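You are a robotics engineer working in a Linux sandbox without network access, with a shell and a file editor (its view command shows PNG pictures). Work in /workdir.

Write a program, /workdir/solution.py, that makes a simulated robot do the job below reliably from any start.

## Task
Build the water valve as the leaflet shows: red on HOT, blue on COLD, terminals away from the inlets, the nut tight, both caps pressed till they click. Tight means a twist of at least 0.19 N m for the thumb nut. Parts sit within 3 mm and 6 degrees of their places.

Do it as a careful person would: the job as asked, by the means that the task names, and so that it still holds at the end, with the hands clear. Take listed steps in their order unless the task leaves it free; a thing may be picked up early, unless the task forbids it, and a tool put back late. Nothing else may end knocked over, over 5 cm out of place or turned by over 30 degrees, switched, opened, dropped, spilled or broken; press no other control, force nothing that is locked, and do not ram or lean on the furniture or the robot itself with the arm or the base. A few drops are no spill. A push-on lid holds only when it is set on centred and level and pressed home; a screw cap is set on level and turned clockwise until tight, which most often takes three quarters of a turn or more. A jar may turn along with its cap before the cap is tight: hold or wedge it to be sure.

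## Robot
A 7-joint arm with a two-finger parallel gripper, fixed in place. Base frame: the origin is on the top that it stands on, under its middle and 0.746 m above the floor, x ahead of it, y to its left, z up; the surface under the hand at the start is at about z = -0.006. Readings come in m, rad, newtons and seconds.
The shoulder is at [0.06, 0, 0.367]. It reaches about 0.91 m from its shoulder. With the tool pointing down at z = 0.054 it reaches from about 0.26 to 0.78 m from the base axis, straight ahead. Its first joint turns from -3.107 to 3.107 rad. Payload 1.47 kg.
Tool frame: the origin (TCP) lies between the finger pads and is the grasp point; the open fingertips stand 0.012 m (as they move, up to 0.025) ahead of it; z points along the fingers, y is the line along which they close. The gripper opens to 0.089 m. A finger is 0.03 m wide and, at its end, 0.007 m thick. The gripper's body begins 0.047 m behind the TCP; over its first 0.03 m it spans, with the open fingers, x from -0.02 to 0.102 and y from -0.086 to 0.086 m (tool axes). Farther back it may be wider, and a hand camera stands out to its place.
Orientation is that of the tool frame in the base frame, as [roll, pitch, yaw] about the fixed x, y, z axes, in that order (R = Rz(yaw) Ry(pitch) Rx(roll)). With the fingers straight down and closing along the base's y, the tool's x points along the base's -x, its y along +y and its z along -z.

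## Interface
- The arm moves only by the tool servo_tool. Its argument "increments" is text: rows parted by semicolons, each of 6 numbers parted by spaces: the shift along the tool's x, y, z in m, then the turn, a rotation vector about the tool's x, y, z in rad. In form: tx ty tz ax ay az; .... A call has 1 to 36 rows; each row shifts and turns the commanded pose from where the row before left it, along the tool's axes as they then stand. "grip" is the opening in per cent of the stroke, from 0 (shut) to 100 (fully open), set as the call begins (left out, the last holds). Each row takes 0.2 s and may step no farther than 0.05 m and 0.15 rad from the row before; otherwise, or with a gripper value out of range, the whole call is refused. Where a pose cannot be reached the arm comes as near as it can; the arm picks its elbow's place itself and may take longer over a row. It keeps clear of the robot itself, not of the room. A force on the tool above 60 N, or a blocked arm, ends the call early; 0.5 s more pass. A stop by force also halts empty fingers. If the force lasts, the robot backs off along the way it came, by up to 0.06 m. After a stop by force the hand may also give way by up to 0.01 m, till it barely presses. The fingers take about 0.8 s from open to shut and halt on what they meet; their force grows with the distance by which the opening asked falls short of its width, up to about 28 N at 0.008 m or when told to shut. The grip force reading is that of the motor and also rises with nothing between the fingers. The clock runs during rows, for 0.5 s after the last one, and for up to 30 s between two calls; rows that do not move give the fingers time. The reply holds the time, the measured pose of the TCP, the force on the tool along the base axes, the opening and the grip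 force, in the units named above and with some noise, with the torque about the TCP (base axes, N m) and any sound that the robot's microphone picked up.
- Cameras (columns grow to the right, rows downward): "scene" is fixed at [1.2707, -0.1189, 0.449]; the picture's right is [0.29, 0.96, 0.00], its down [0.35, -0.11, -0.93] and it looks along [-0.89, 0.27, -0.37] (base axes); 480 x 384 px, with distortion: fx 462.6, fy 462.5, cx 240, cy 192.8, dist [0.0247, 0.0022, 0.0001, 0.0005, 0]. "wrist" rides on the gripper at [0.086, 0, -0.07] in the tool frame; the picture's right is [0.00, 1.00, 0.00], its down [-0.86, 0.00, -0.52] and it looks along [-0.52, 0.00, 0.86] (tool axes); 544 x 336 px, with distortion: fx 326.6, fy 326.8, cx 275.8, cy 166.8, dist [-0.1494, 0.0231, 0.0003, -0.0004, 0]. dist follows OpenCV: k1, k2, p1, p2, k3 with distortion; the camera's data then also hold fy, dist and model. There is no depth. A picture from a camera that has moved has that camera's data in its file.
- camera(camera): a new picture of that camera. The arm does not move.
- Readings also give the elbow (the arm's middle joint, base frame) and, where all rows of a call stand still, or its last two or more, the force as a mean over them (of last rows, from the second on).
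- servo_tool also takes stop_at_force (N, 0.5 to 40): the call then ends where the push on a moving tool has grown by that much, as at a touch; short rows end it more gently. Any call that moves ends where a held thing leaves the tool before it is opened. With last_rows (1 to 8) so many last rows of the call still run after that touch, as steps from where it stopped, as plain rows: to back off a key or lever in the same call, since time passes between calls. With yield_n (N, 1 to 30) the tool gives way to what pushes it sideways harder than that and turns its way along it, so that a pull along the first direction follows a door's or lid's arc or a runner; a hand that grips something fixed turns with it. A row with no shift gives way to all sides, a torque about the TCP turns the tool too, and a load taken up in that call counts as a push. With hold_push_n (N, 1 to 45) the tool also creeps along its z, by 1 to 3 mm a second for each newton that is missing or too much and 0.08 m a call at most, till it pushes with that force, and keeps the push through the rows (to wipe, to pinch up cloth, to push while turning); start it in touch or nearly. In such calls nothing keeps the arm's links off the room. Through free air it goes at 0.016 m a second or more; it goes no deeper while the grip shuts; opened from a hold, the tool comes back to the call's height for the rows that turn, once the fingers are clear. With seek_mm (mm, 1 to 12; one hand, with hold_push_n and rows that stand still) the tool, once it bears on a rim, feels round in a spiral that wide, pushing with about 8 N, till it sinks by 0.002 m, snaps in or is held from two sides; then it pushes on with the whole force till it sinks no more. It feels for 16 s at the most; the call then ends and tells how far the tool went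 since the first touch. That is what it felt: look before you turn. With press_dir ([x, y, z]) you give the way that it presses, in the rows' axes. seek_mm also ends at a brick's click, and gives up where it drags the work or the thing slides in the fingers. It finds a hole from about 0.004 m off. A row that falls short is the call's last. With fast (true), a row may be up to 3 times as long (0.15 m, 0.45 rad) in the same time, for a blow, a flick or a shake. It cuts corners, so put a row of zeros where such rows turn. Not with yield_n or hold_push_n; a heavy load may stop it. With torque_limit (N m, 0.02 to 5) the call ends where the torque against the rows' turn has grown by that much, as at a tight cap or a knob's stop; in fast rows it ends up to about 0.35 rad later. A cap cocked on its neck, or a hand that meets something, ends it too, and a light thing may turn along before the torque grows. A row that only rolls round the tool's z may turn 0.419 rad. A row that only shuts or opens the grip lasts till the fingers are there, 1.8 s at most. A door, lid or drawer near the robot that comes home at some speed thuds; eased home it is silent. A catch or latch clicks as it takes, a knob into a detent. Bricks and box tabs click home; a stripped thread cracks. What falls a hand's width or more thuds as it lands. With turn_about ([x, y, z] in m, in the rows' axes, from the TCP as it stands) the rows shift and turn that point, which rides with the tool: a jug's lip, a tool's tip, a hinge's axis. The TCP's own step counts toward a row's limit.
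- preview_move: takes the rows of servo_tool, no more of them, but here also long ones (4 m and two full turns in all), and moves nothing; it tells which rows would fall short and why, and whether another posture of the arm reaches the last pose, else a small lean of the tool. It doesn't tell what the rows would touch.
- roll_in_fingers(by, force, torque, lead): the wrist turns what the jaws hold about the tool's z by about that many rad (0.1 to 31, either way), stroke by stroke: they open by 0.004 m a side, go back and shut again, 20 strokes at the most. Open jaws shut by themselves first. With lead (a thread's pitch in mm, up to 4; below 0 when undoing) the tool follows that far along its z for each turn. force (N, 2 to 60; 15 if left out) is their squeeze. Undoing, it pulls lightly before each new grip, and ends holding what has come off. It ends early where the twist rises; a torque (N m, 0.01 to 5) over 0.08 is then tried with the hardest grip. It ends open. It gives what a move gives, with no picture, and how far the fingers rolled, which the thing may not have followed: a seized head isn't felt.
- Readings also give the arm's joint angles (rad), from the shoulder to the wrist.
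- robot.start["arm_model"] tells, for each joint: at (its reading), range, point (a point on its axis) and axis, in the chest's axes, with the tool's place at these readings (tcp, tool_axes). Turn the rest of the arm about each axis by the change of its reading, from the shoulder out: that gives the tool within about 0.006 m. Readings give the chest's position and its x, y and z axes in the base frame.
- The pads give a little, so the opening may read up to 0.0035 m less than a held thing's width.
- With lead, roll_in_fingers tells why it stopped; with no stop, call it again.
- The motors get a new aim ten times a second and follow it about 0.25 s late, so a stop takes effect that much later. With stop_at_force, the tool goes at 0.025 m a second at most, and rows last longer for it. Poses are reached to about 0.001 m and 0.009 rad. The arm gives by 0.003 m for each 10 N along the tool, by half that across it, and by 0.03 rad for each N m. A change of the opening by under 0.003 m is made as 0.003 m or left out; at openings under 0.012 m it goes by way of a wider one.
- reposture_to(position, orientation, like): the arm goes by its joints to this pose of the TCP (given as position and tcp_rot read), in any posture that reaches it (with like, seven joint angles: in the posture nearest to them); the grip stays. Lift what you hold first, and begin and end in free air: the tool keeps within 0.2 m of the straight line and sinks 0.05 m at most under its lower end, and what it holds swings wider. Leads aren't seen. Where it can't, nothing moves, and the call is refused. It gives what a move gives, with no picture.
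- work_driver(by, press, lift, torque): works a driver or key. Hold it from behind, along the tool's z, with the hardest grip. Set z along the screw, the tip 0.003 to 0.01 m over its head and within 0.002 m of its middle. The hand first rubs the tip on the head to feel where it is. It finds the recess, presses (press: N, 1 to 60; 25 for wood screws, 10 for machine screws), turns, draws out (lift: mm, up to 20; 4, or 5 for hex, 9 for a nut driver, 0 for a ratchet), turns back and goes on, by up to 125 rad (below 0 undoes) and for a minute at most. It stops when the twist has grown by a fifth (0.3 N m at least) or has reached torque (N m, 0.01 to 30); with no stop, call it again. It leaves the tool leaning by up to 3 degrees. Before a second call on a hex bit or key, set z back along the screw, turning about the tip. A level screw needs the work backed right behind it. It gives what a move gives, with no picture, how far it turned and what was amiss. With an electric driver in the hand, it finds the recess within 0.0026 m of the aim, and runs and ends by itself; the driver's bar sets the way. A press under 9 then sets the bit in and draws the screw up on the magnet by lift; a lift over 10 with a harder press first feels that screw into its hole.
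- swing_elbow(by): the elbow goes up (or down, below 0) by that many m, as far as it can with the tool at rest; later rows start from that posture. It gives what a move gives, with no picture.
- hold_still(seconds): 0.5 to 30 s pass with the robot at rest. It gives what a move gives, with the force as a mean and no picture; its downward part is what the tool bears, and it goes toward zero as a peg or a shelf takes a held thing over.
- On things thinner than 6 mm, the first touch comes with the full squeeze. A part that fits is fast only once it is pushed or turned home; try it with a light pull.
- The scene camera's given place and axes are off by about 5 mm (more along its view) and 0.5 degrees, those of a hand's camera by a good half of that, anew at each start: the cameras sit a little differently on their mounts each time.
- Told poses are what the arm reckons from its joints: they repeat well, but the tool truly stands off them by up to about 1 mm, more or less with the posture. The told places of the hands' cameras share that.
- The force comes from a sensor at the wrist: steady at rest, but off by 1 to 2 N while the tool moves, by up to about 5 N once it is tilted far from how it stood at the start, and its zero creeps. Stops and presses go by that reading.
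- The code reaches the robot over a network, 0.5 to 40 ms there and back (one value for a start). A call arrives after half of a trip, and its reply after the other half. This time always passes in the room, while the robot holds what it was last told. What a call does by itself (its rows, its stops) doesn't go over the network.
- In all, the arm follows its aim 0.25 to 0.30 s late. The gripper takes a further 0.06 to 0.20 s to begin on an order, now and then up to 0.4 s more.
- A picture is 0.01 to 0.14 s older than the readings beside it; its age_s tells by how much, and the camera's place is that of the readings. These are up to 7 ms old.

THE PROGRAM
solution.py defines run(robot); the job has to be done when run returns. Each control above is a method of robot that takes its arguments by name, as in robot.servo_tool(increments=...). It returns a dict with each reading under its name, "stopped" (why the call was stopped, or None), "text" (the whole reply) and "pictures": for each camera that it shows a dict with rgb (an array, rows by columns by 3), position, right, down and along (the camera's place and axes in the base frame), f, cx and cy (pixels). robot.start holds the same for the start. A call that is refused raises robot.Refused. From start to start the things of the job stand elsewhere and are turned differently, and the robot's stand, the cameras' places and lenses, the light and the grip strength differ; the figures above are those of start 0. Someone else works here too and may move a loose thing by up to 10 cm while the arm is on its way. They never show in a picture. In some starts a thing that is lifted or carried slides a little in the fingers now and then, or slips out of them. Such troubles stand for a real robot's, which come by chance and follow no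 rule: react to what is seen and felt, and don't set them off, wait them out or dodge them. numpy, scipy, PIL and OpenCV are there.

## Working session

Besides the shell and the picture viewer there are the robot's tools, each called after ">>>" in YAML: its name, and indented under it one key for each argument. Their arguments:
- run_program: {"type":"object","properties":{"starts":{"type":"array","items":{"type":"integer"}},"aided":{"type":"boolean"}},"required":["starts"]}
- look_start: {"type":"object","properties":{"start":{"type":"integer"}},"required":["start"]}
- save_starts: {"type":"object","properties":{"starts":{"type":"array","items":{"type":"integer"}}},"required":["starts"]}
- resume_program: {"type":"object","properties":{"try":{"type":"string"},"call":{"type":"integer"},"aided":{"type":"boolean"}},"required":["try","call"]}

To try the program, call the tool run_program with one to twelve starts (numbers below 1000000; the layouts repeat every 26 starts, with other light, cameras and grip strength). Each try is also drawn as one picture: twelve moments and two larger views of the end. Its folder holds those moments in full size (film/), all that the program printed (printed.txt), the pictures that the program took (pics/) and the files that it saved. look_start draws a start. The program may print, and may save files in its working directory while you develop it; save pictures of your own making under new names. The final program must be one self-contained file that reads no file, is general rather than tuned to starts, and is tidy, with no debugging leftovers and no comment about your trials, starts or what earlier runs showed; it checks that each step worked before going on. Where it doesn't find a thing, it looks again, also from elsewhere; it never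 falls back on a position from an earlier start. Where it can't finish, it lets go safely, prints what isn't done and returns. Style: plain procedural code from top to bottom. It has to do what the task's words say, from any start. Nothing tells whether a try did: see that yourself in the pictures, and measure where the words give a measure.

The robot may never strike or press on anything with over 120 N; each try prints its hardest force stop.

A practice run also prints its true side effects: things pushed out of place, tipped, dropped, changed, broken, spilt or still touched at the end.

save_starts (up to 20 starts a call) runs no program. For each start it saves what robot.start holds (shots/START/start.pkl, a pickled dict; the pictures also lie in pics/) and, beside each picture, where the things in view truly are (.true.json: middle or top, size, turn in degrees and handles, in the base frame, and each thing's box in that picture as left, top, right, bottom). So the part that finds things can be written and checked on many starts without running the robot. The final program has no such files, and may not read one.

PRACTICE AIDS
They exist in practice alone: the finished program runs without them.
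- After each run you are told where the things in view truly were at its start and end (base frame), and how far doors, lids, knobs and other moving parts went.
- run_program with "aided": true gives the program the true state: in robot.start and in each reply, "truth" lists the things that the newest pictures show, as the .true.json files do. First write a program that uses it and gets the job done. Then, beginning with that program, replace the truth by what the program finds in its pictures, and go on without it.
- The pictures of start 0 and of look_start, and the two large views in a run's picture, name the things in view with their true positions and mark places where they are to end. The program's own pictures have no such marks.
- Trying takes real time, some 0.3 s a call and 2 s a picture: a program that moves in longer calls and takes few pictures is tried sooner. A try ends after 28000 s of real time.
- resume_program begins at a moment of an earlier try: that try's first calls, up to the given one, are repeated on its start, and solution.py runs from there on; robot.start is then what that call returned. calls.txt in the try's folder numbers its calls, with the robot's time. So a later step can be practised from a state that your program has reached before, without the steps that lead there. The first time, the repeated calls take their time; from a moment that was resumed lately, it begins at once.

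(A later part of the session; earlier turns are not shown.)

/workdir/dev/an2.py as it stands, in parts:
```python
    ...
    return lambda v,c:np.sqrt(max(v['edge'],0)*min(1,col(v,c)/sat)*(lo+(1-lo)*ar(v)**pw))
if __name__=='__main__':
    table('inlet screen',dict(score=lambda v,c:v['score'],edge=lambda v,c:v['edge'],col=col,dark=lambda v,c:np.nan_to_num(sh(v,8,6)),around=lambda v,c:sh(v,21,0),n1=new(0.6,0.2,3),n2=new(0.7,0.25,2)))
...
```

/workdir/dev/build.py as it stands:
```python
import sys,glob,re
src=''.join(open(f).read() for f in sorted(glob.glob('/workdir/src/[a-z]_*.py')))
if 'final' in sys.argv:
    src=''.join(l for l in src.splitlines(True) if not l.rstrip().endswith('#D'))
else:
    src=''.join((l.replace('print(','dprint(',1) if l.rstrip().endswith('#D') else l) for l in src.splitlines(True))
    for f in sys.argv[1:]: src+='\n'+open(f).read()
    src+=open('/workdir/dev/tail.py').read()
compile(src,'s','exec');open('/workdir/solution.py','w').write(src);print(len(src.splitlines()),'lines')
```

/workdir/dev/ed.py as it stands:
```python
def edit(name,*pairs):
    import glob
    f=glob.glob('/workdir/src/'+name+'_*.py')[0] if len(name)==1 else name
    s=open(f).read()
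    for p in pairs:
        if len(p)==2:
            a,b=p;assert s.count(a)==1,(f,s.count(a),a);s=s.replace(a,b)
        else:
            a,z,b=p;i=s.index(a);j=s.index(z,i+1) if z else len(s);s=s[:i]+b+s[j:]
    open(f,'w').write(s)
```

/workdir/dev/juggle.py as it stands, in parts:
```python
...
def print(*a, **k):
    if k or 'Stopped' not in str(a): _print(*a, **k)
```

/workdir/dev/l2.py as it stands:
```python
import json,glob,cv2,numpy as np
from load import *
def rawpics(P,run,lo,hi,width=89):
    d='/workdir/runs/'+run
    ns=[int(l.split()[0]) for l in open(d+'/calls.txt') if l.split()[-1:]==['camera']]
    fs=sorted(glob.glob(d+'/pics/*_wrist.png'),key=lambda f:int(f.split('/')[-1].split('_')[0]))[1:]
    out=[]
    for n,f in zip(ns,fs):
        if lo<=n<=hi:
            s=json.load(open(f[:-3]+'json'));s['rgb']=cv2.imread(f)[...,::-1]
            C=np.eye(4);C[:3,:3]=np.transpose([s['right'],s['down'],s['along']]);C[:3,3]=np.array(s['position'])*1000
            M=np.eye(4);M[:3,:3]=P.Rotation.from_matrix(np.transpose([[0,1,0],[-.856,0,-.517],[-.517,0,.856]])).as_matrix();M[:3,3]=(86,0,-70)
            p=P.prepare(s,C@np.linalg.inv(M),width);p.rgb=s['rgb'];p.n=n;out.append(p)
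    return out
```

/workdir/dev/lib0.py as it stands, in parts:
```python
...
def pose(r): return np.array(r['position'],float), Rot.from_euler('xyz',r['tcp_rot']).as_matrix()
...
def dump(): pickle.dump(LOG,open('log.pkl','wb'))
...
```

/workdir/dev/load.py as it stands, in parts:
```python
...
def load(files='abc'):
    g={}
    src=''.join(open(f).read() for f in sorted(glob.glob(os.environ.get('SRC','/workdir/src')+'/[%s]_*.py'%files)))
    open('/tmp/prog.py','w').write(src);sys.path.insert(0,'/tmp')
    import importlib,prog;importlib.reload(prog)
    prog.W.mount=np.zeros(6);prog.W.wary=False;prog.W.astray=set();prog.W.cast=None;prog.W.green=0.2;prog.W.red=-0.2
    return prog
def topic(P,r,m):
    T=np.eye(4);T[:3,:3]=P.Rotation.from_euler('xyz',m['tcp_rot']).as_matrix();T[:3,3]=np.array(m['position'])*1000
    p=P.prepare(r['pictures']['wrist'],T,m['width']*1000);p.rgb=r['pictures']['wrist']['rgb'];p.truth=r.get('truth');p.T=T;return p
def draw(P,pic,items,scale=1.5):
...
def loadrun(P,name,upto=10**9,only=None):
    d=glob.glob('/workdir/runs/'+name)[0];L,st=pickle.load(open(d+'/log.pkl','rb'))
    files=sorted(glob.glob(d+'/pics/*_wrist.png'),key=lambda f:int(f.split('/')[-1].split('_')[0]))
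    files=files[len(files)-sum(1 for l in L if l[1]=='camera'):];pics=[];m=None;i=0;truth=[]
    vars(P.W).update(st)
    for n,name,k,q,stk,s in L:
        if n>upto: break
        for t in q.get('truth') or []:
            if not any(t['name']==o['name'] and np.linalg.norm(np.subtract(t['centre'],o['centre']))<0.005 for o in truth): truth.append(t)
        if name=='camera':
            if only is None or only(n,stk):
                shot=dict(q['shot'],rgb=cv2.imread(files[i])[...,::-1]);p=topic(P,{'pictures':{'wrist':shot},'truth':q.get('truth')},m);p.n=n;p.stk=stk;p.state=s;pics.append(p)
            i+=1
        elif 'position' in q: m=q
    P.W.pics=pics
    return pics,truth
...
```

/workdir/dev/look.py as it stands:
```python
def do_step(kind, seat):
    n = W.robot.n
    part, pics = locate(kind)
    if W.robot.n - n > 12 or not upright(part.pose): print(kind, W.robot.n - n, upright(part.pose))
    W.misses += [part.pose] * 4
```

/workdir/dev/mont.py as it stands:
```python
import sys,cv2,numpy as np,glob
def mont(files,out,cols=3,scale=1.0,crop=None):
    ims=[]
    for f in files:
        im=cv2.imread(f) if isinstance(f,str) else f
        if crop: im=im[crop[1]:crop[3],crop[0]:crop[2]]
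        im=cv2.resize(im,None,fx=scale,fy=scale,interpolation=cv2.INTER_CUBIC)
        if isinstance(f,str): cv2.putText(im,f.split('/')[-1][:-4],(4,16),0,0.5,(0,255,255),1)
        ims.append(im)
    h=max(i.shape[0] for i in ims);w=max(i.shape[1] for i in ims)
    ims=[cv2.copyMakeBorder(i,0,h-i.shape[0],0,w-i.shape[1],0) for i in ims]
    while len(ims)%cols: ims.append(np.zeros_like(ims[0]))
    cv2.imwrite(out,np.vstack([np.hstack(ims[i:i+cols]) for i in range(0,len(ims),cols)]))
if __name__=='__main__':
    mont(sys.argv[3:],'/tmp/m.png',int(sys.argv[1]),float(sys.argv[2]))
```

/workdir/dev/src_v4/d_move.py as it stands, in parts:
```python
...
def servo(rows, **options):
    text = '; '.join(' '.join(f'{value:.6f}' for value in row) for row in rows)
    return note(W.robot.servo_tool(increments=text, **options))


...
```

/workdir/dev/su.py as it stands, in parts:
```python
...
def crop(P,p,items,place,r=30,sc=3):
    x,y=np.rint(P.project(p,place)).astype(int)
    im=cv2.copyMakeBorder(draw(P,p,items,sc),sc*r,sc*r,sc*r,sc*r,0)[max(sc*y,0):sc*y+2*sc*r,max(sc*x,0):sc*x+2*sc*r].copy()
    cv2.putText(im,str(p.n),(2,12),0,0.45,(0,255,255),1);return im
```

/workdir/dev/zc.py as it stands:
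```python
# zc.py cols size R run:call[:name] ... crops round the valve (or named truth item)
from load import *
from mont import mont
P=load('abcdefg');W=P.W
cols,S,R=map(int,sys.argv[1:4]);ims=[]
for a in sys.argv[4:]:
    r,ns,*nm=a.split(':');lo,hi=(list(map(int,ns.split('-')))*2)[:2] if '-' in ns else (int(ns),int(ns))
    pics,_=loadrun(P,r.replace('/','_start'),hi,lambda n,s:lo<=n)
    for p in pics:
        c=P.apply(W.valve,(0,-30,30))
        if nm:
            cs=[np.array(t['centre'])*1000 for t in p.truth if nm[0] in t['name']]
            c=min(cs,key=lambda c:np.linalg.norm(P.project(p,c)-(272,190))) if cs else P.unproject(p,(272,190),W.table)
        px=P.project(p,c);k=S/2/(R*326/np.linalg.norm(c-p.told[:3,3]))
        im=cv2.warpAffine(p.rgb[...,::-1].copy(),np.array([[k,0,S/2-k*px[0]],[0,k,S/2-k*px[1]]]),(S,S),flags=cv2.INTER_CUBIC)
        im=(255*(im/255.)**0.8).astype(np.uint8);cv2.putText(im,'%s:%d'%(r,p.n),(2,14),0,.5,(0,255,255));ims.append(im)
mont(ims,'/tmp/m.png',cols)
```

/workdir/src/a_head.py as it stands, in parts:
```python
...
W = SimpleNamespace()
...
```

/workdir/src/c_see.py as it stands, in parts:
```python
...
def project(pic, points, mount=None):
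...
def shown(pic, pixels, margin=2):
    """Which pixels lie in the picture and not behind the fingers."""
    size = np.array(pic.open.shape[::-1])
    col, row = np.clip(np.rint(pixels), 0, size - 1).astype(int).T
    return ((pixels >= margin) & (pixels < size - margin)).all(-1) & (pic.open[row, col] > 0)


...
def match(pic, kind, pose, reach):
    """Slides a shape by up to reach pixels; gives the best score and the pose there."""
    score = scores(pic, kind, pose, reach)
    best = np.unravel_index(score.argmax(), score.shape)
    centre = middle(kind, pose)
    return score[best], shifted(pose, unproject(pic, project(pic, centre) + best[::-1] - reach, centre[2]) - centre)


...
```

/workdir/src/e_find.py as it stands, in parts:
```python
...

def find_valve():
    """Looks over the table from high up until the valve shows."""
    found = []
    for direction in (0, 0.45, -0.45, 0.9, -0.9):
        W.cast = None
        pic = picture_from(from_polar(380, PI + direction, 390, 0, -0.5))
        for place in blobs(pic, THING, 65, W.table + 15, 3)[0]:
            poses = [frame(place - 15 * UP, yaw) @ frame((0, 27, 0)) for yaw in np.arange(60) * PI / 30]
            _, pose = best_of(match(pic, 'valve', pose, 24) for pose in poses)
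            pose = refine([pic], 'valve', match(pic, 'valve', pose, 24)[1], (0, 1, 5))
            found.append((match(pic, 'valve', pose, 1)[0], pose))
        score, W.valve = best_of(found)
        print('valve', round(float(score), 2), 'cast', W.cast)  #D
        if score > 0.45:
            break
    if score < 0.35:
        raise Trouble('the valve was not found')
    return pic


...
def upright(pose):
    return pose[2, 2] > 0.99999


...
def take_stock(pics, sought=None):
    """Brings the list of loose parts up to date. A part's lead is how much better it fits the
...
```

```bash
cd /workdir/dev; grep -h measured ../runs/045*/dev.txt | cut -c1-220; for s in 1030 1119; do grep -v "mouth\|ends" ../runs/045_start$s/dev.txt | cut -c1-150; done; grep -A8 "locate blue sol" ../runs/045_start1097/dev.txt ../runs/045_start1118/dev.txt -h| cut -c1-150; grep "locate yoke" ../runs/045_start1097/dev.txt
```

```text
#59 measured [412.1 182.2  -9.6] -0.092 mount [ 1.8  0.1 -5.1  3.1  4.4  2.5] rise 5.9 [0.7, 0.83, 0.7, 0.82, 0.66, 0.79, 0.74, 0.78, 0.68]
#59 measured [449.2  37.9  -8.5] -2.44 mount [-2.1  3.5 -2.  -1.2  3.3 -5.9] rise 2.3 [0.56, 0.62, 0.68, 0.66, 0.52, 0.6, 0.51, 0.65, 0.57]
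#62 measured [337.2 289.7  -6.1] 0.04 mount [  1.4   0.7  -3.   -1.5   7.4 -10.1] rise 3.5 [0.67, 0.82, 0.69, 0.82, 0.63, 0.77, 0.72, 0.7, 0.64]
#59 measured [394.  316.7  -2.2] 0.07 mount [-0.5 -0.3  0.5 -3.3  3.5 -4.9] rise -0.5 [0.61, 0.76, 0.63, 0.76, 0.63, 0.71, 0.66, 0.67, 0.58]
#59 measured [490.1 146.8  -7.7] 0.085 mount [ 1.2  4.   4.  -0.7  8.8 -9.4] rise -4.7 [0.54, 0.78, 0.61, 0.78, 0.62, 0.76, 0.77, 0.7, 0.61]
#59 measured [451.8 -17.5  -0.4] -0.711 mount [ 3.1  4.2  0.5 -3.5  5.   1.8] rise -0.6 [0.6, 0.8, 0.61, 0.79, 0.64, 0.75, 0.66, 0.66, 0.59]
#62 measured [337.2 289.   -5.8] 0.037 mount [-0.2 -2.4  4.8 -0.1  0.5 -2.3] rise -5.6 [0.64, 0.73, 0.65, 0.72, 0.62, 0.7, 0.69, 0.67, 0.54]
#59 measured [486.5 162.4  -7.2] -0.048 mount [ 1.9  2.9 -1.5  1.   5.5  6.1] rise 1.7 [0.57, 0.74, 0.61, 0.72, 0.6, 0.71, 0.68, 0.62, 0.54]
#59 measured [ 544.8 -142.    -1. ] -3.019 mount [-1.2 -2.6  1.7 -4.3  0.5 -5.5] rise -1.9 [0.68, 0.81, 0.8, 0.76, 0.63, 0.71, 0.64, 0.81, 0.69]
#59 measured [472.  205.   -6.9] -0.001 mount [ 2.5  3.1  2.7 -1.7 -3.4 10.1] rise -3.1 [0.57, 0.76, 0.63, 0.76, 0.65, 0.73, 0.74, 0.69, 0.57]
#59 measured [485.3 162.4  -7.7] -0.053 mount [-1.7 -1.1  2.4  3.  -4.1  4.2] rise -2.8 [0.65, 0.78, 0.69, 0.77, 0.63, 0.78, 0.78, 0.74, 0.66]
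#59 measured [449.9  38.2  -8.3] -2.444 mount [-0.5 -1.1 -3.6 -1.   1.3  1.6] rise 4.2 [0.65, 0.73, 0.72, 0.75, 0.62, 0.64, 0.58, 0.7, 0.67]
#4 valve 0.16 cast [0.01 0.  ]
#7 valve 0.8 cast [0.01 0.  ]
#31 leaflet [-60. 180.] 0.03
#62 measured [337.2 289.7  -6.1] 0.04 mount [  1.4   0.7  -3.   -1.5   7.4 -10.1] rise 3.5 [0.67, 0.82, 0.69, 0.82, 0.63, 0.77, 0.72, 0.7, 0.64]
#62 leaflet [-55. 185.] 0.03
#64 fixtures 31416
#72 locate diaphragm [339. 164.] 0.84 [338.   163.     1.     0.88   0.4 ]
#82 locate diaphragm [209. 410.] 0.81 [208.   409.     1.     0.88   0.43]
#92 locate plunger [166. 397.] 0.81 [164.   397.     1.     0.79   0.47]
#109   round 6 0.82 [  0.     0.     1.   165.73 398.34  -6.1 ]
#119 locate plunger [374. 198.] 0.61 [373.   196.     1.     0.61   0.61]
#144   round 8 0.55 [  0.     0.     1.   374.32 197.79  -6.1 ]
#153 locate guide tube [316.  91.] 0.8 [316.    92.     1.     0.81   0.44]
#163 locate guide tube [246.  38.] 0.78 [246.    39.     1.     0.83   0.37]
#173 locate red solenoid [594. 228.] 0.73 [593.   229.     1.     0.78   0.27]
#173     block 0.78
#183 locate blue solenoid [475. 153.] 0.66 [476.   153.     1.     0.82   0.3 ]
#183     block 0.84
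#193 locate yoke plate [506. 419.] 0.84 [507.   418.     1.     0.82   0.36]
#203 locate thumb nut [596. 373.] 0.76 [596.   373.     1.     0.89   0.23]
#213 locate inlet screen [352. 372.] 0.86 [355.   371.     1.     0.86   0.33]
#222 locate inlet screen [305.  -4.] 0.83 [304.    -4.     1.     0.86   0.27]
#231 locate red cap [489. 294.] 0.92 [489.   294.     1.     0.88   0.19]
#241 locate blue cap [625.  81.] 0.89 [623.    82.     1.     0.94   0.23]
#4 valve 0.76 cast [0.04 0.04]
#28 leaflet [ 30. 185.] 0.2
#59 measured [485.3 162.4  -7.7] -0.053 mount [-1.7 -1.1  2.4  3.  -4.1  4.2] rise -2.8 [0.65, 0.78, 0.69, 0.77, 0.63, 0.78, 0.78, 0.74, 0.66]
#59 leaflet [ 25. 185.] 0.2
#61 fixtures 38205
#69 locate diaphragm [474. 264.] 0.81 [474.   263.     1.     0.87   0.39]
#79 locate diaphragm [350. 125.] 0.79 [350.   124.     1.     0.85   0.34]
#89 locate plunger [446.  -8.] 0.75 [447.    -6.     1.     0.77   0.77]
#99 locate plunger [265.  12.] 0.72 [266.    13.     1.     0.67   0.67]
#109 locate guide tube [578. 238.] 0.8 [578.   239.     1.     0.76   0.38]
#121 locate guide tube [204. 364.] 0.77 [204.   362.     1.     0.77   0.41]
#131 locate red solenoid [394.  33.] 0.83 [395.    33.     1.     0.79   0.25]
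#131     block 0.93
#141 locate blue solenoid [735.  58.] 0.68 [736.    59.     1.     0.79   0.25]
#141     block 0.7
#151 locate yoke plate [671. 145.] 0.68 [671.   146.     1.     0.79   0.29]
#161 locate thumb nut [640. 214.] 0.9 [640.   214.     1.     0.89   0.22]
#171 locate inlet screen [355. -88.] 0.81 [356.   -87.     1.     0.84   0.34]
#181 locate inlet screen [169. 154.] 0.71 [171.   151.     1.     0.75   0.19]
#191 locate red cap [732. -75.] 0.93 [732.   -75.     1.     0.9    0.22]
#201 locate blue cap [794.  28.] 0.89 [793.    29.     1.     0.9    0.22]
#163 locate blue solenoid [ 360. -115.] 0.75 [ 360.   -115.      1.      0.68    0.19]
#163     block 0.58
#163     mouth [0.9  7.43]
#163     mouth [0.9 7.6]
#163   ends 1.12
#197 locate yoke plate [ 323. -196.] 0.78 [ 324.   -196.      1.      0.59    0.21]
#197   ends 0.7
#207 locate thumb nut [473.  46.] 0.88 [473.    46.     1.     0.88   0.31]
#217 locate inlet screen [589.  85.] 0.88 [589.    85.     1.     0.88   0.34]
--
#137 locate blue solenoid [420.  26.] 0.79 [421.    27.     1.     0.8    0.22]
#137     block 0.91
#137     mouth [0.92 7.55]
#137     mouth [0.92 7.45]
#137   ends 1.54
#158   round 7 0.8 [  0.     0.     1.   420.85  27.08  -6.9 ]
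#158     block 1.15
#158     mouth [0.92 7.5 ]
#158     mouth [0.92 7.45]
#197 locate yoke plate [ 323. -196.] 0.78 [ 324.   -196.      1.      0.59    0.21]
```

```bash
cd /workdir/dev; python3 zc.py 6 200 40 045/1030:84-92:plunger 045/1030:110-144:plunger 045/133:140-150:yoke 045/1097:190-198:yoke 045/1118:130-139:blue\ sol
```

```text
(no output)
```

View /tmp/m.png

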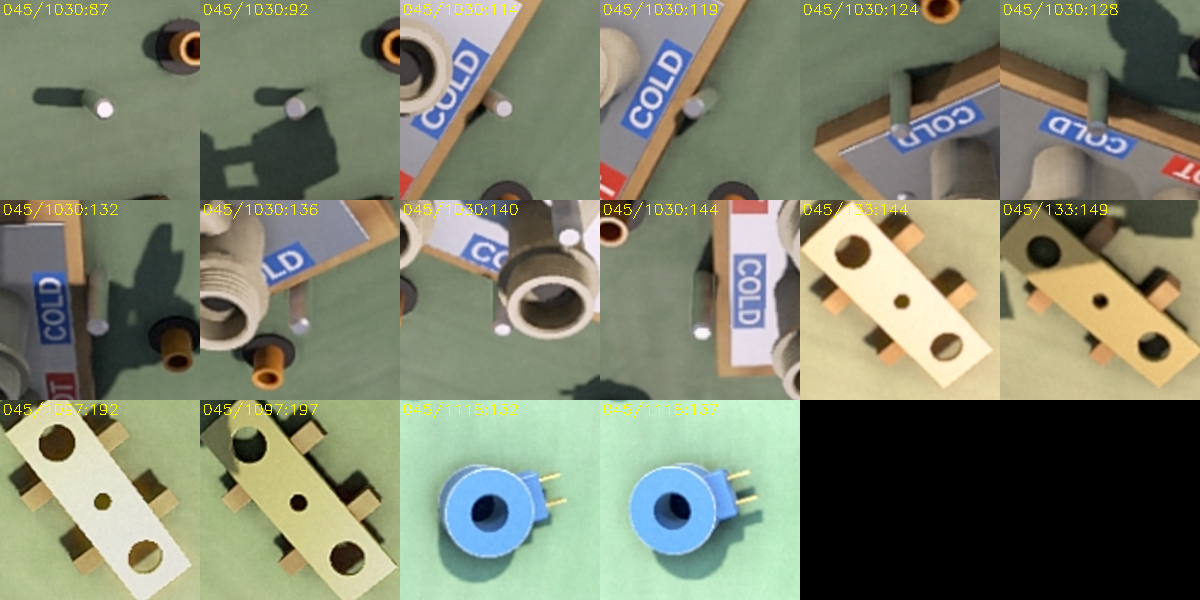

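```bash
cd /workdir/dev; cat > wb.py <<'E'
import re,sys
from load import *
from multiprocessing import Pool
def one(d):
    P=load('abcdefg');W=P.W;out={}
    L,st=pickle.load(open(d+'/log.pkl','rb'))
    files=sorted(glob.glob(d+'/pics/*_wrist.png'),key=lambda f:int(f.split('/')[-1].split('_')[0]))
    cams=[l for l in L if l[1]=='camera'];files=files[len(files)-len(cams):]
    def pic(i):
        n=cams[i][0];m=[l[3] for l in L[:n] if l[1]!='camera' and 'position' in l[3]][-1]
        return topic(P,{'pictures':{'wrist':dict(cams[i][3]['shot'],rgb=cv2.imread(files[i])[...,::-1])}},m)
    first=max(i for i,c in enumerate(cams) if any('find_valve' in s for s in c[4]))
    looks=[]
    for l in open(d+'/dev.txt'):
        m=re.match(r'#(\d+) locate ([a-z ]+) \[(.*?)\] (\S+) \[(.*)\]',l)
        if m:
            v=np.array(m[5].split(),float)
            if v[2]>0.99 and v[3]>0.44 and m[2] not in [k for _,k,_ in looks]: looks.append(([c[0] for c in cams].index(int(m[1])),m[2],v[:2]))
    for name,hues,each in VAR:
        P.TABLE_HUES=hues;vars(W).update(cams[first][5]);W.cast=None;pic(first);cast=W.cast
        for i,kind,xy in looks:
            vars(W).update(cams[i][5]);W.wary=False;pics=[]
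            for j in (i-1,i):
                W.cast=None if each else cast;pics.append(pic(j))
            seen=[p for p in P.take_stock(pics,kind) if p.kind==kind and P.upright(p.pose) and np.linalg.norm(p.pose[:2,3]-xy)<4]
            p=max(seen,key=lambda p:p.score,default=None)
            out.setdefault((d[14:],kind),[]).append((p.score,p.lead) if p else (0,0))
    return out
VAR=[('none',((-9,-9),(9,9)),0),('now',((-0.24, -0.27), (-0.14, -0.16)),0),('each',((-0.24, -0.27), (-0.14, -0.16)),1)]
if __name__=='__main__':
    ds=sorted(sum([glob.glob('/workdir/runs/'+a) for a in sys.argv[1:]],[]))
    R={}
    for o in Pool(2).imap_unordered(one,ds): R.update(o);pickle.dump(R,open('wb.pkl','wb'))
    A=np.array(list(R.values()));print(len(A),'mean',A.mean(0).ravel().round(3));print('p3',np.percentile(A,3,axis=0).ravel())
    for k,v in R.items():
        v=np.array(v)
        if v[1:,0].min()<0.6 or v[1:,1].min()<0.1: print(k,v.ravel())
E
time python3 wb.py '045*' '034*' '037*'
```

```text
multiprocessing.pool.RemoteTraceback: 
"""
Traceback (most recent call last):
  File "/workdir/dev/wb.py", line 5, in one
    P=load('abcdefg');W=P.W;out={}
  File "/workdir/dev/load.py", line 7, in load
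    prog.W.mount=np.zeros(6);prog.W.wary=False;prog.W.astray=set();prog.W.cast=None;prog.W.green=0.2;prog.W.red=-0.2
    ^^^^^^
AttributeError: module 'prog' has no attribute 'W'
"""

The above exception was the direct cause of the following exception:

Traceback (most recent call last):
  File "/workdir/dev/wb.py", line 33, in <module>
    for o in Pool(2).imap_unordered(one,ds): R.update(o);pickle.dump(R,open('wb.pkl','wb'))
             ~~~~~~~~~~~~~~~~~~~~~~^^^^^^^^
AttributeError: module 'prog' has no attribute 'W'

real	0m0.146s
user	0m0.191s
sys	0m0.041s
```

```bash
cd /workdir/dev; sed -i "s/^    P=load('abcdefg');W=P.W;out={}/    out={}/; s/^def one(d):/P=load('abcdefg');W=P.W\ndef one(d):/" wb.py; time OMP_NUM_THREADS=1 OPENBLAS_NUM_THREADS=1 python3 wb.py '045*' '034*' '037*'
```

```text
Still running in the background as job /tmp/bash_jobs.1000/5248452c0533 (pid 13989).
```

```bash
cat /tmp/bash_jobs.1000/5248452c0533/stdout
```

```text
239 mean [0.8  0.32 0.83 0.33 0.83 0.33]
p3 [0.53 0.15 0.66 0.17 0.66 0.17]
('045_start1097', 'yoke plate') [0.59 0.18 0.59 0.21 0.59 0.2 ]
('045_start133', 'yoke plate') [0.47 0.08 0.45 0.12 0.45 0.12]
```

```bash
cd /workdir/dev; cat > e.py <<'E'
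from ed import edit
edit('g',('except (Setback, W.robot.Refused) as why:','except (Setback, ValueError, W.robot.Refused) as why:'))
edit('z',('except (Trouble, Setback, robot.Refused) as why:','except (Trouble, Setback, ValueError, robot.Refused) as why:'))
E
python3 e.py; python3 build.py final; cp ../solution.py final_046.py; grep -c "look.py\|#D\|dprint" ../solution.py
```

```text
1518 lines
0
```

>>> run_program:
  starts: [141,142,143,144,145,146,147,148,149,150,151,152]

```text
start 141: the program ran to its end; ended at 1099 s after 666 calls; force stops 0; side effects: none; picture: runs/046_start141/film.png
truly, at the start (base frame, m): valve diaphragm middle [0.453, 0.361, 0.003], turned -19.0 degrees; valve plunger middle [0.45, 0.087, 0.01], turned 170.0 degrees; guide tube middle [0.307, 0.145, 0.022], turned 85.0 degrees; red solenoid middle [0.773, 0.197, 0.007], turned 48.0 degrees; inlet screen middle [0.107, 0.368, 0.006], turned 46.0 degrees; valve diaphragm middle [0.371, 0.021, 0.003], turned -67.0 degrees; valve plunger middle [0.443, 0.15, 0.01], turned -59.0 degrees; guide tube middle [0.21, 0.119, 0.022], turned 31.0 degrees; blue solenoid middle [0.295, 0.238, 0.007], turned 18.0 degrees; inlet screen middle [0.283, 0.379, 0.006], turned 173.0 degrees; yoke plate middle [0.531, 0.4, 0.008], turned 0.0 degrees; red dust cap middle [0.727, 0.328, 0.007], turned 97.0 degrees; blue dust cap middle [0.559, 0.322, 0.007], turned -107.0 degrees; thumb nut middle [0.673, 0.321, 0.003], turned 165.0 degrees; plunger holder middle [0.25, 0.326, 0.001], turned 0.0 degrees; leaflet middle [0.402, 0.552, 0.127], turned 5.0 degrees
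truly, at the end (base frame, m): guide tube middle [0.407, 0.279, 0.061], turned 76.0 degrees; red solenoid middle [0.407, 0.287, 0.065], turned 0.0 degrees; guide tube middle [0.465, 0.28, 0.061], turned 24.0 degrees; blue solenoid middle [0.465, 0.288, 0.065], turned 0.0 degrees; yoke plate middle [0.436, 0.28, 0.08], turned 0.0 degrees; red dust cap middle [0.407, 0.227, 0.057], turned 158.0 degrees; blue dust cap middle [0.465, 0.228, 0.057], turned -47.0 degrees; thumb nut middle [0.435, 0.279, 0.09], turned 97.0 degrees; plate rest middle [0.531, 0.4, 0.0], turned 0.0 degrees; plunger holder middle [0.25, 0.326, 0.001], turned 0.0 degrees; leaflet middle [0.402, 0.552, 0.127], turned 5.0 degrees
All parts are fitted.

start 142: the program ran to its end; ended at 1639 s after 998 calls; force stops 0; side effects: none; picture: runs/046_start142/film.png
truly, at the start (base frame, m): valve diaphragm middle [0.134, 0.456, 0.006], turned -156.0 degrees; valve plunger middle [0.378, 0.411, 0.014], turned 15.0 degrees; guide tube middle [0.38, 0.157, 0.025], turned 157.0 degrees; red solenoid middle [0.431, 0.388, 0.011], turned -64.0 degrees; inlet screen middle [0.208, 0.137, 0.009], turned 43.0 degrees; valve diaphragm middle [0.132, 0.281, 0.006], turned -84.0 degrees; valve plunger middle [0.322, 0.209, 0.014], turned -158.0 degrees; guide tube middle [0.452, 0.155, 0.025], turned 95.0 degrees; blue solenoid middle [0.316, 0.09, 0.011], turned -109.0 degrees; inlet screen middle [0.095, 0.39, 0.009], turned -120.0 degrees; yoke plate middle [0.561, 0.298, 0.011], turned 6.0 degrees; red dust cap middle [0.729, 0.455, 0.011], turned 137.0 degrees; blue dust cap middle [0.779, 0.363, 0.011], turned -39.0 degrees; thumb nut middle [0.69, 0.271, 0.006], turned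 -110.0 degrees; plate rest middle [0.561, 0.298, 0.004], turned 6.0 degrees; plunger holder middle [0.225, 0.358, 0.014], turned 4.0 degrees
truly, at the end (base frame, m): guide tube middle [0.442, 0.326, 0.064], turned 154.0 degrees; red solenoid middle [0.384, 0.33, 0.069], turned 4.0 degrees; guide tube middle [0.384, 0.322, 0.064], turned 99.0 degrees; blue solenoid middle [0.442, 0.333, 0.069], turned 4.0 degrees; yoke plate middle [0.414, 0.324, 0.083], turned 3.0 degrees; red dust cap middle [0.388, 0.269, 0.061], turned -161.0 degrees; blue dust cap middle [0.446, 0.273, 0.061], turned -152.0 degrees; thumb nut middle [0.413, 0.323, 0.093], turned -160.0 degrees; plate rest middle [0.561, 0.298, 0.004], turned 6.0 degrees; plunger holder middle [0.225, 0.358, 0.014], turned 4.0 degrees; leaflet middle [0.401, 0.578, 0.13], turned 16.0 degrees
plunger: it slipped out of the fingers; trying again
red solenoid: it slipped out of the fingers; trying again
blue cap: it slipped out of the fingers; trying again
All parts are fitted.

start 143: the program ran to its end; ended at 1025 s after 616 calls; force stops 0; side effects: none; picture: runs/046_start143/film.png
truly, at the start (base frame, m): valve diaphragm middle [0.415, -0.163, 0.004], turned -177.0 degrees; valve plunger middle [0.257, -0.245, 0.011], turned -108.0 degrees; guide tube middle [0.47, -0.277, 0.023], turned -93.0 degrees; red solenoid middle [0.75, -0.299, 0.008], turned 91.0 degrees; inlet screen middle [0.316, -0.173, 0.006], turned -8.0 degrees; valve diaphragm middle [0.355, -0.135, 0.004], turned -154.0 degrees; valve plunger middle [0.392, -0.042, 0.011], turned 102.0 degrees; guide tube middle [0.297, 0.168, 0.023], turned 106.0 degrees; blue solenoid middle [0.608, -0.418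, 0.008], turned 159.0 degrees; inlet screen middle [0.461, 0.011, 0.006], turned 171.0 degrees; yoke plate middle [0.695, -0.219, 0.009], turned -72.0 degrees; red dust cap middle [0.409, -0.252, 0.008], turned 139.0 degrees; blue dust cap middle [0.664, -0.337, 0.008], turned 149.0 degrees; thumb nut middle [0.434, -0.375, 0.004], turned 101.0 degrees; plunger holder middle [0.393, 0.056, 0.002], turned -40.0 degrees; leaflet middle [0.639, 0.069, 0.128], turned -40.0 degrees
truly, at the end (base frame, m): guide tube middle [0.527, -0.118, 0.062], turned -84.0 degrees; red solenoid middle [0.488, -0.076, 0.066], turned -40.0 degrees; guide tube middle [0.483, -0.081, 0.062], turned 50.0 degrees; blue solenoid middle [0.532, -0.112, 0.066], turned -40.0 degrees; yoke plate middle [0.505, -0.1, 0.08], turned -40.0 degrees; red dust cap middle [0.449, -0.121, 0.058], turned -131.0 degrees; blue dust cap middle [0.494, -0.158, 0.058], turned -131.0 degrees; thumb nut middle [0.505, -0.099, 0.09], turned 76.0 degrees; plate rest middle [0.694, -0.219, 0.001], turned -73.0 degrees; leaflet middle [0.639, 0.069, 0.128], turned -40.0 degrees; plunger holder middle [0.393, 0.056, 0.002], turned -40.0 degrees
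diaphragm: it is no longer where it was seen; trying again
All parts are fitted.

start 144: the program ran to its end; ended at 1100 s after 627 calls; force stops 0; side effects: none; picture: runs/046_start144/film.png
truly, at the start (base frame, m): valve diaphragm middle [0.582, 0.362, 0.001], turned 40.0 degrees; valve plunger middle [0.402, 0.107, 0.008], turned 31.0 degrees; guide tube middle [0.392, 0.193, 0.02], turned -72.0 degrees; red solenoid middle [0.51, 0.1, 0.005], turned 5.0 degrees; inlet screen middle [0.238, 0.393, 0.003], turned 30.0 degrees; valve diaphragm middle [0.289, 0.171, 0.001], turned 141.0 degrees; valve plunger middle [0.366, 0.046, 0.008], turned -174.0 degrees; guide tube middle [0.508, 0.356, 0.02], turned 74.0 degrees; blue solenoid middle [0.571, 0.038, 0.005], turned 126.0 degrees; inlet screen middle [0.433, 0.301, 0.003], turned 174.0 degrees; yoke plate middle [0.779, 0.295, 0.006], turned -7.0 degrees; red dust cap middle [0.864, 0.122, 0.005], turned 10.0 degrees; blue dust cap middle [0.64, 0.148, 0.005], turned 101.0 degrees; thumb nut middle [0.821, 0.178, 0.001], turned 166.0 degrees; plunger holder middle [0.362, 0.323, -0.001], turned -1.0 degrees
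truly, at the end (base frame, m): guide tube middle [0.575, 0.271, 0.059], turned -85.0 degrees; red solenoid middle [0.518, 0.28, 0.063], turned -1.0 degrees; guide tube middle [0.517, 0.272, 0.059], turned 42.0 degrees; blue solenoid middle [0.576, 0.278, 0.063], turned -2.0 degrees; yoke plate middle [0.546, 0.271, 0.077], turned -2.0 degrees; red dust cap middle [0.516, 0.22, 0.055], turned 90.0 degrees; blue dust cap middle [0.574, 0.219, 0.055], turned 169.0 degrees; thumb nut middle [0.546, 0.272, 0.087], turned 125.0 degrees; plate rest middle [0.779, 0.295, -0.002], turned -7.0 degrees; plunger holder middle [0.362, 0.323, -0.001], turned -1.0 degrees; leaflet middle [0.562, 0.528, 0.125], turned 6.0 degrees
All parts are fitted.

start 145: the program ran to its end; ended at 1051 s after 614 calls; force stops 0; side effects: none; picture: runs/046_start145/film.png
truly, at the start (base frame, m): valve diaphragm middle [0.111, 0.431, -0.001], turned -68.0 degrees; valve plunger middle [0.357, 0.112, 0.006], turned 146.0 degrees; guide tube middle [0.245, 0.152, 0.018], turned 77.0 degrees; red solenoid middle [0.624, 0.226, 0.003], turned 32.0 degrees; inlet screen middle [0.403, -0.026, 0.002], turned -6.0 degrees; valve diaphragm middle [0.293, 0.222, -0.001], turned -106.0 degrees; guide tube middle [0.347, 0.32, 0.018], turned 144.0 degrees; blue solenoid middle [0.543, 0.078, 0.003], turned 111.0 degrees; inlet screen middle [0.346, 0.064, 0.002], turned 58.0 degrees; yoke plate middle [0.601, 0.312, 0.004], turned -24.0 degrees; red dust cap middle [0.811, 0.283, 0.003], turned 26.0 degrees; blue dust cap middle [0.734, 0.242, 0.003], turned -98.0 degrees; thumb nut middle [0.608, -0.021, -0.001], turned -116.0 degrees
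truly, at the end (base frame, m): guide tube middle [0.453, 0.247, 0.057], turned 47.0 degrees; red solenoid middle [0.395, 0.254, 0.061], turned 0.0 degrees; guide tube middle [0.395, 0.247, 0.057], turned 123.0 degrees; blue solenoid middle [0.453, 0.254, 0.061], turned -2.0 degrees; yoke plate middle [0.423, 0.247, 0.076], turned -1.0 degrees; red dust cap middle [0.394, 0.195, 0.053], turned 95.0 degrees; blue dust cap middle [0.452, 0.194, 0.053], turned -28.0 degrees; thumb nut middle [0.424, 0.246, 0.086], turned -150.0 degrees; plate rest middle [0.601, 0.312, -0.004], turned -24.0 degrees; plunger holder middle [0.239, 0.296, -0.003], turned 0.0 degrees; leaflet middle [0.536, 0.469, 0.123], turned 3.0 degrees
guide tube: it is no longer where it was seen; trying again
All parts are fitted.

start 146: the program ran to its end; ended at 1322 s after 815 calls; force stops 0; side effects: none; picture: runs/046_start146/film.png
truly, at the start (base frame, m): valve diaphragm middle [0.21, 0.41, 0.003], turned -6.0 degrees; valve plunger middle [0.166, 0.398, 0.01], turned -112.0 degrees; guide tube middle [0.316, 0.092, 0.022], turned 44.0 degrees; red solenoid middle [0.592, 0.235, 0.007], turned 10.0 degrees; inlet screen middle [0.305, -0.004, 0.005], turned -73.0 degrees; valve diaphragm middle [0.339, 0.163, 0.003], turned -67.0 degrees; valve plunger middle [0.374, 0.197, 0.01], turned 45.0 degrees; guide tube middle [0.246, 0.039, 0.022], turned -174.0 degrees; blue solenoid middle [0.47, 0.148, 0.007], turned 119.0 degrees; inlet screen middle [0.355, 0.371, 0.005], turned 34.0 degrees; yoke plate middle [0.507, 0.418, 0.008], turned 26.0 degrees; red dust cap middle [0.489, 0.294, 0.007], turned 94.0 degrees; blue dust cap middle [0.623, 0.081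, 0.007], turned -17.0 degrees; thumb nut middle [0.596, 0.372, 0.003], turned -127.0 degrees; leaflet middle [0.269, 0.562, 0.127], turned 4.0 degrees; plunger holder middle [0.15, 0.33, 0.001], turned 2.0 degrees
truly, at the end (base frame, m): guide tube middle [0.308, 0.288, 0.061], turned 47.0 degrees; red solenoid middle [0.308, 0.296, 0.065], turned 2.0 degrees; guide tube middle [0.366, 0.29, 0.061], turned -159.0 degrees; blue solenoid middle [0.367, 0.298, 0.065], turned 2.0 degrees; yoke plate middle [0.338, 0.289, 0.079], turned 2.0 degrees; red dust cap middle [0.31, 0.236, 0.057], turned -101.0 degrees; blue dust cap middle [0.368, 0.238, 0.057], turned 66.0 degrees; thumb nut middle [0.337, 0.289, 0.089], turned 172.0 degrees; plate rest middle [0.507, 0.417, 0.0], turned 26.0 degrees; plunger holder middle [0.15, 0.33, 0.001], turned 2.0 degrees; leaflet middle [0.269, 0.562, 0.127], turned 4.0 degrees
diaphragm: it is no longer where it was seen; trying again
red cap: it slipped out of the fingers; trying again
All parts are fitted.

start 147: the program ran to its end; ended at 1179 s after 668 calls; force stops 0; side effects: none; picture: runs/046_start147/film.png
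truly, at the start (base frame, m): valve diaphragm middle [0.55, 0.006, 0.007], turned 107.0 degrees; valve plunger middle [0.433, 0.009, 0.014], turned 134.0 degrees; guide tube middle [0.408, -0.27, 0.026], turned -110.0 degrees; red solenoid middle [0.519, -0.241, 0.011], turned -143.0 degrees; inlet screen middle [0.606, -0.107, 0.01], turned 73.0 degrees; valve diaphragm middle [0.654, 0.104, 0.007], turned -37.0 degrees; valve plunger middle [0.614, -0.159, 0.014], turned 153.0 degrees; guide tube middle [0.533, 0.106, 0.026], turned -79.0 degrees; blue solenoid middle [0.176, -0.066, 0.011], turned 37.0 degrees; inlet screen middle [0.863, -0.171, 0.01], turned 173.0 degrees; yoke plate middle [0.275, -0.202, 0.012], turned -155.0 degrees; red dust cap middle [0.371, -0.117, 0.011], turned -122.0 degrees; blue dust cap middle [0.425, 0.061, 0.011], turned 136.0 degrees; thumb nut middle [0.326, 0.082, 0.007], turned -146.0 degrees; plate rest middle [0.275, -0.202, 0.004], turned -155.0 degrees; leaflet middle [0.407, -0.417, 0.131], turned 173.0 degrees
truly, at the end (base frame, m): guide tube middle [0.449, -0.149, 0.065], turned -96.0 degrees; red solenoid middle [0.505, -0.163, 0.069], turned 174.0 degrees; guide tube middle [0.506, -0.156, 0.065], turned 105.0 degrees; blue solenoid middle [0.448, -0.156, 0.069], turned 173.0 degrees; yoke plate middle [0.478, -0.153, 0.084], turned 173.0 degrees; red dust cap middle [0.511, -0.104, 0.061], turned -37.0 degrees; blue dust cap middle [0.454, -0.098, 0.061], turned 30.0 degrees; thumb nut middle [0.477, -0.152, 0.094], turned 95.0 degrees; plate rest middle [0.275, -0.202, 0.004], turned -155.0 degrees; plunger holder middle [0.656, -0.22, 0.014], turned 174.0 degrees; leaflet middle [0.407, -0.417, 0.131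], turned 173.0 degrees
All parts are fitted.

start 148: the program ran to its end; ended at 1137 s after 686 calls; force stops 0; side effects: none; picture: runs/046_start148/film.png
truly, at the start (base frame, m): 
truly, at the end (base frame, m): 
inlet screen: it is no longer where it was seen; trying again
All parts are fitted.

start 149: the program ran to its end; ended at 1011 s after 601 calls; force stops 0; side effects: none; picture: runs/046_start149/film.png
truly, at the start (base frame, m): 
truly, at the end (base frame, m): 
guide tube: it is no longer where it was seen; trying again
All parts are fitted.

start 150: the program ran to its end; ended at 1039 s after 585 calls; force stops 1, the hardest at 60 N; side effects: none; picture: runs/046_start150/film.png
truly, at the start (base frame, m): valve diaphragm middle [0.275, 0.079, -0.001], turned 79.0 degrees; valve plunger middle [0.359, 0.017, 0.006], turned -120.0 degrees; guide tube middle [0.507, 0.237, 0.018], turned 92.0 degrees; red solenoid middle [0.538, 0.15, 0.003], turned 103.0 degrees; inlet screen middle [0.152, 0.112, 0.002], turned -31.0 degrees; valve diaphragm middle [0.342, 0.301, -0.001], turned -160.0 degrees; valve plunger middle [0.16, 0.293, 0.006], turned 83.0 degrees; guide tube middle [0.224, 0.16, 0.018], turned 20.0 degrees; blue solenoid middle [0.508, 0.012, 0.003], turned -137.0 degrees; inlet screen middle [0.35, 0.057, 0.002], turned -128.0 degrees; yoke plate middle [0.61, 0.249, 0.004], turned 7.0 degrees; red dust cap middle [0.738, 0.177, 0.003], turned 50.0 degrees; blue dust cap middle [0.408, 0.069, 0.003], turned -41.0 degrees; thumb nut middle [0.663, 0.017, -0.001], turned 86.0 degrees; plunger holder middle [0.232, 0.247, 0.006], turned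 -5.0 degrees
truly, at the end (base frame, m): guide tube middle [0.384, 0.185, 0.057], turned 76.0 degrees; red solenoid middle [0.385, 0.193, 0.061], turned -6.0 degrees; guide tube middle [0.441, 0.179, 0.057], turned -6.0 degrees; blue solenoid middle [0.442, 0.187, 0.061], turned -6.0 degrees; yoke plate middle [0.412, 0.182, 0.076], turned -6.0 degrees; red dust cap middle [0.378, 0.133, 0.053], turned 125.0 degrees; blue dust cap middle [0.436, 0.127, 0.053], turned 133.0 degrees; thumb nut middle [0.412, 0.182, 0.086], turned 48.0 degrees; plate rest middle [0.61, 0.249, -0.004], turned 7.0 degrees; plunger holder middle [0.232, 0.247, 0.006], turned -5.0 degrees; leaflet middle [0.544, 0.418, 0.123], turned -7.0 degrees
All parts are fitted.

start 151: the program ran to its end; ended at 1233 s after 911 calls; force stops 0; side effects: none; picture: runs/046_start151/film.png
truly, at the start (base frame, m): valve diaphragm middle [0.305, 0.372, 0.004], turned 30.0 degrees; valve plunger middle [0.616, 0.272, 0.011], turned -164.0 degrees; guide tube middle [0.527, 0.076, 0.023], turned 132.0 degrees; red solenoid middle [0.681, -0.06, 0.008], turned 150.0 degrees; inlet screen middle [0.399, 0.235, 0.006], turned 25.0 degrees; valve diaphragm middle [0.325, 0.085, 0.004], turned 179.0 degrees; valve plunger middle [0.504, 0.129, 0.011], turned -177.0 degrees; guide tube middle [0.405, 0.084, 0.023], turned -110.0 degrees; blue solenoid middle [0.512, 0.323, 0.008], turned -62.0 degrees; inlet screen middle [0.358, 0.129, 0.006], turned 126.0 degrees; yoke plate middle [0.762, 0.17, 0.009], turned 20.0 degrees; red dust cap middle [0.818, 0.276, 0.008], turned 161.0 degrees; blue dust cap middle [0.867, 0.045, 0.008], turned -170.0 degrees; thumb nut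 middle [0.544, -0.033, 0.004], turned 109.0 degrees; plunger holder middle [0.339, 0.293, 0.011], turned -5.0 degrees; leaflet middle [0.613, 0.464, 0.128], turned -6.0 degrees
truly, at the end (base frame, m): guide tube middle [0.491, 0.231, 0.062], turned 136.0 degrees; red solenoid middle [0.492, 0.238, 0.066], turned -5.0 degrees; inlet screen middle [0.399, 0.235, 0.006], turned 25.0 degrees; guide tube middle [0.548, 0.225, 0.062], turned -106.0 degrees; blue solenoid middle [0.549, 0.233, 0.066], turned -6.0 degrees; inlet screen middle [0.358, 0.129, 0.006], turned 126.0 degrees; yoke plate middle [0.762, 0.17, 0.009], turned 20.0 degrees; red dust cap middle [0.818, 0.276, 0.008], turned 161.0 degrees; blue dust cap middle [0.867, 0.045, 0.008], turned -170.0 degrees; thumb nut middle [0.544, -0.033, 0.004], turned 109.0 degrees
diaphragm: it is no longer where it was seen; trying again
Stopped: it was not found. Not fitted: yoke plate, thumb nut, inlet screen, inlet screen, red cap, blue cap

start 152: the program ran to its end; ended at 1059 s after 644 calls; force stops 0; side effects: none; picture: runs/046_start152/film.png
truly, at the start (base frame, m): valve diaphragm middle [0.363, 0.404, 0.002], turned 178.0 degrees; valve plunger middle [0.168, 0.318, 0.01], turned -129.0 degrees; guide tube middle [0.155, 0.442, 0.021], turned 38.0 degrees; red solenoid middle [0.656, 0.198, 0.007], turned 68.0 degrees; inlet screen middle [0.141, 0.374, 0.005], turned -84.0 degrees; valve diaphragm middle [0.481, 0.387, 0.002], turned 178.0 degrees; valve plunger middle [0.592, 0.264, 0.01], turned -150.0 degrees; guide tube middle [0.288, 0.245, 0.021], turned 90.0 degrees; blue solenoid middle [0.557, 0.072, 0.007], turned 5.0 degrees; inlet screen middle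 [0.422, 0.402, 0.005], turned -19.0 degrees; yoke plate middle [0.622, 0.348, 0.007], turned -24.0 degrees; red dust cap middle [0.735, 0.421, 0.007], turned 133.0 degrees; blue dust cap middle [0.788, 0.145, 0.007], turned -173.0 degrees; thumb nut middle [0.514, 0.164, 0.002], turned -56.0 degrees
truly, at the end (base frame, m): guide tube middle [0.406, 0.301, 0.06], turned -19.0 degrees; red solenoid middle [0.405, 0.309, 0.065], turned 3.0 degrees; guide tube middle [0.464, 0.304, 0.06], turned 63.0 degrees; blue solenoid middle [0.464, 0.311, 0.065], turned 3.0 degrees; yoke plate middle [0.435, 0.303, 0.079], turned 3.0 degrees; red dust cap middle [0.408, 0.249, 0.057], turned -162.0 degrees; blue dust cap middle [0.466, 0.252, 0.057], turned -90.0 degrees; thumb nut middle [0.435, 0.302, 0.089], turned -130.0 degrees; plate rest middle [0.622, 0.348, 0.0], turned -24.0 degrees; plunger holder middle [0.247, 0.341, 0.001], turned 3.0 degrees; leaflet middle [0.422, 0.562, 0.127], turned 2.0 degrees
All parts are fitted.
```

```bash
cd /workdir/dev; grep -n camera ../runs/046_start151/calls.txt | awk '{print $1}' | cut -d: -f2 | tr '\n' ' '; echo; tail -75 ../runs/046_start150/calls.txt | tr '\n' ';' | sed 's/servo_tool//g'; python3 - <<'E'
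from su import *
P=load('abcdefg');W=P.W
pics=rawpics(P,'046_start151',0,900)
c=np.array([762,170,9.]);ims=[]
for p in pics:
    if P.shown(p,P.project(p,c),20):
        ims.append(crop(P,p,[],c,80,1))
mont(ims[:32],'/tmp/m.png',8);print(W.cast)
E
```

```text
4 7 10 13 16 19 22 25 28 31 34 37 40 43 47 50 53 56 64 69 75 80 85 90 95 101 104 111 122 127 133 136 143 154 159 165 168 175 186 191 197 200 207 218 223 229 232 239 250 255 261 264 271 282 287 293 296 303 315 320 325 330 336 339 346 357 362 367 372 377 382 387 391 395 399 403 408 413 417 421 425 429 433 437 442 447 450 453 456 459 462 465 468 471 476 481 486 491 496 501 506 509 512 515 518 521 524 527 530 533 536 539 542 545 548 551 555 558 561 564 567 572 577 581 585 589 593 597 601 606 611 615 619 623 627 631 635 640 645 650 655 660 665 669 673 677 681 685 689 693 697 702 707 710 713 716 719 722 725 728 731 734 737 740 745 750 755 760 764 768 772 776 780 784 789 794 798 802 806 810 814 818 822 826 831 836 841 846 850 854 858 862 866 870 875 880 884 888 892 896 900 904 909 
511 917.6 s ;512 920.8 s ;513 925.9 s ;514 927.4 s ;515 928.4 s ;516 930.5 s reposture_to;517 931.7 s ;518 931.7 s camera;519 932.5 s ;520 933.5 s ;521 935.2 s reposture_to;522 937.2 s ;523 937.2 s camera;524 938.5 s ;525 939.5 s ;526 941.1 s reposture_to;527 942.7 s ;528 944.6 s ;529 944.7 s camera;530 946.9 s ;531 948.4 s ;532 948.5 s camera;533 950.1 s ;534 951.5 s ;535 954.5 s ;536 956.4 s ;537 958.7 s reposture_to;538 960.0 s ;539 960.0 s camera;540 961.9 s ;541 965.8 s ;542 967.2 s ;543 968.7 s ;544 970.1 s ;545 973.7 s ;546 976.2 s ;547 978.8 s ;548 980.2 s ;549 981.1 s ;550 983.5 s reposture_to;551 985.4 s ;552 985.5 s camera;553 986.2 s ;554 987.3 s ;555 988.7 s reposture_to;556 990.7 s ;557 990.8 s camera;558 992.1 s ;559 993.1 s ;560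 995.5 s reposture_to;561 997.0 s ;562 999.0 s ;563 999.0 s camera;564 1001.2 s ;565 1002.8 s ;566 1002.8 s camera;567 1004.4 s ;568 1005.8 s ;569 1008.8 s ;570 1009.9 s ;571 1013.9 s reposture_to;572 1015.3 s ;573 1015.3 s camera;574 1016.4 s ;575 1020.4 s ;576 1021.7 s ;577 1023.1 s ;578 1024.4 s ;579 1028.1 s ;580 1030.6 s ;581 1033.2 s ;582 1035.8 s ;583 1037.3 s ;584 1038.3 s ;585 1039.2 s ;[0.04 0.  ]
```

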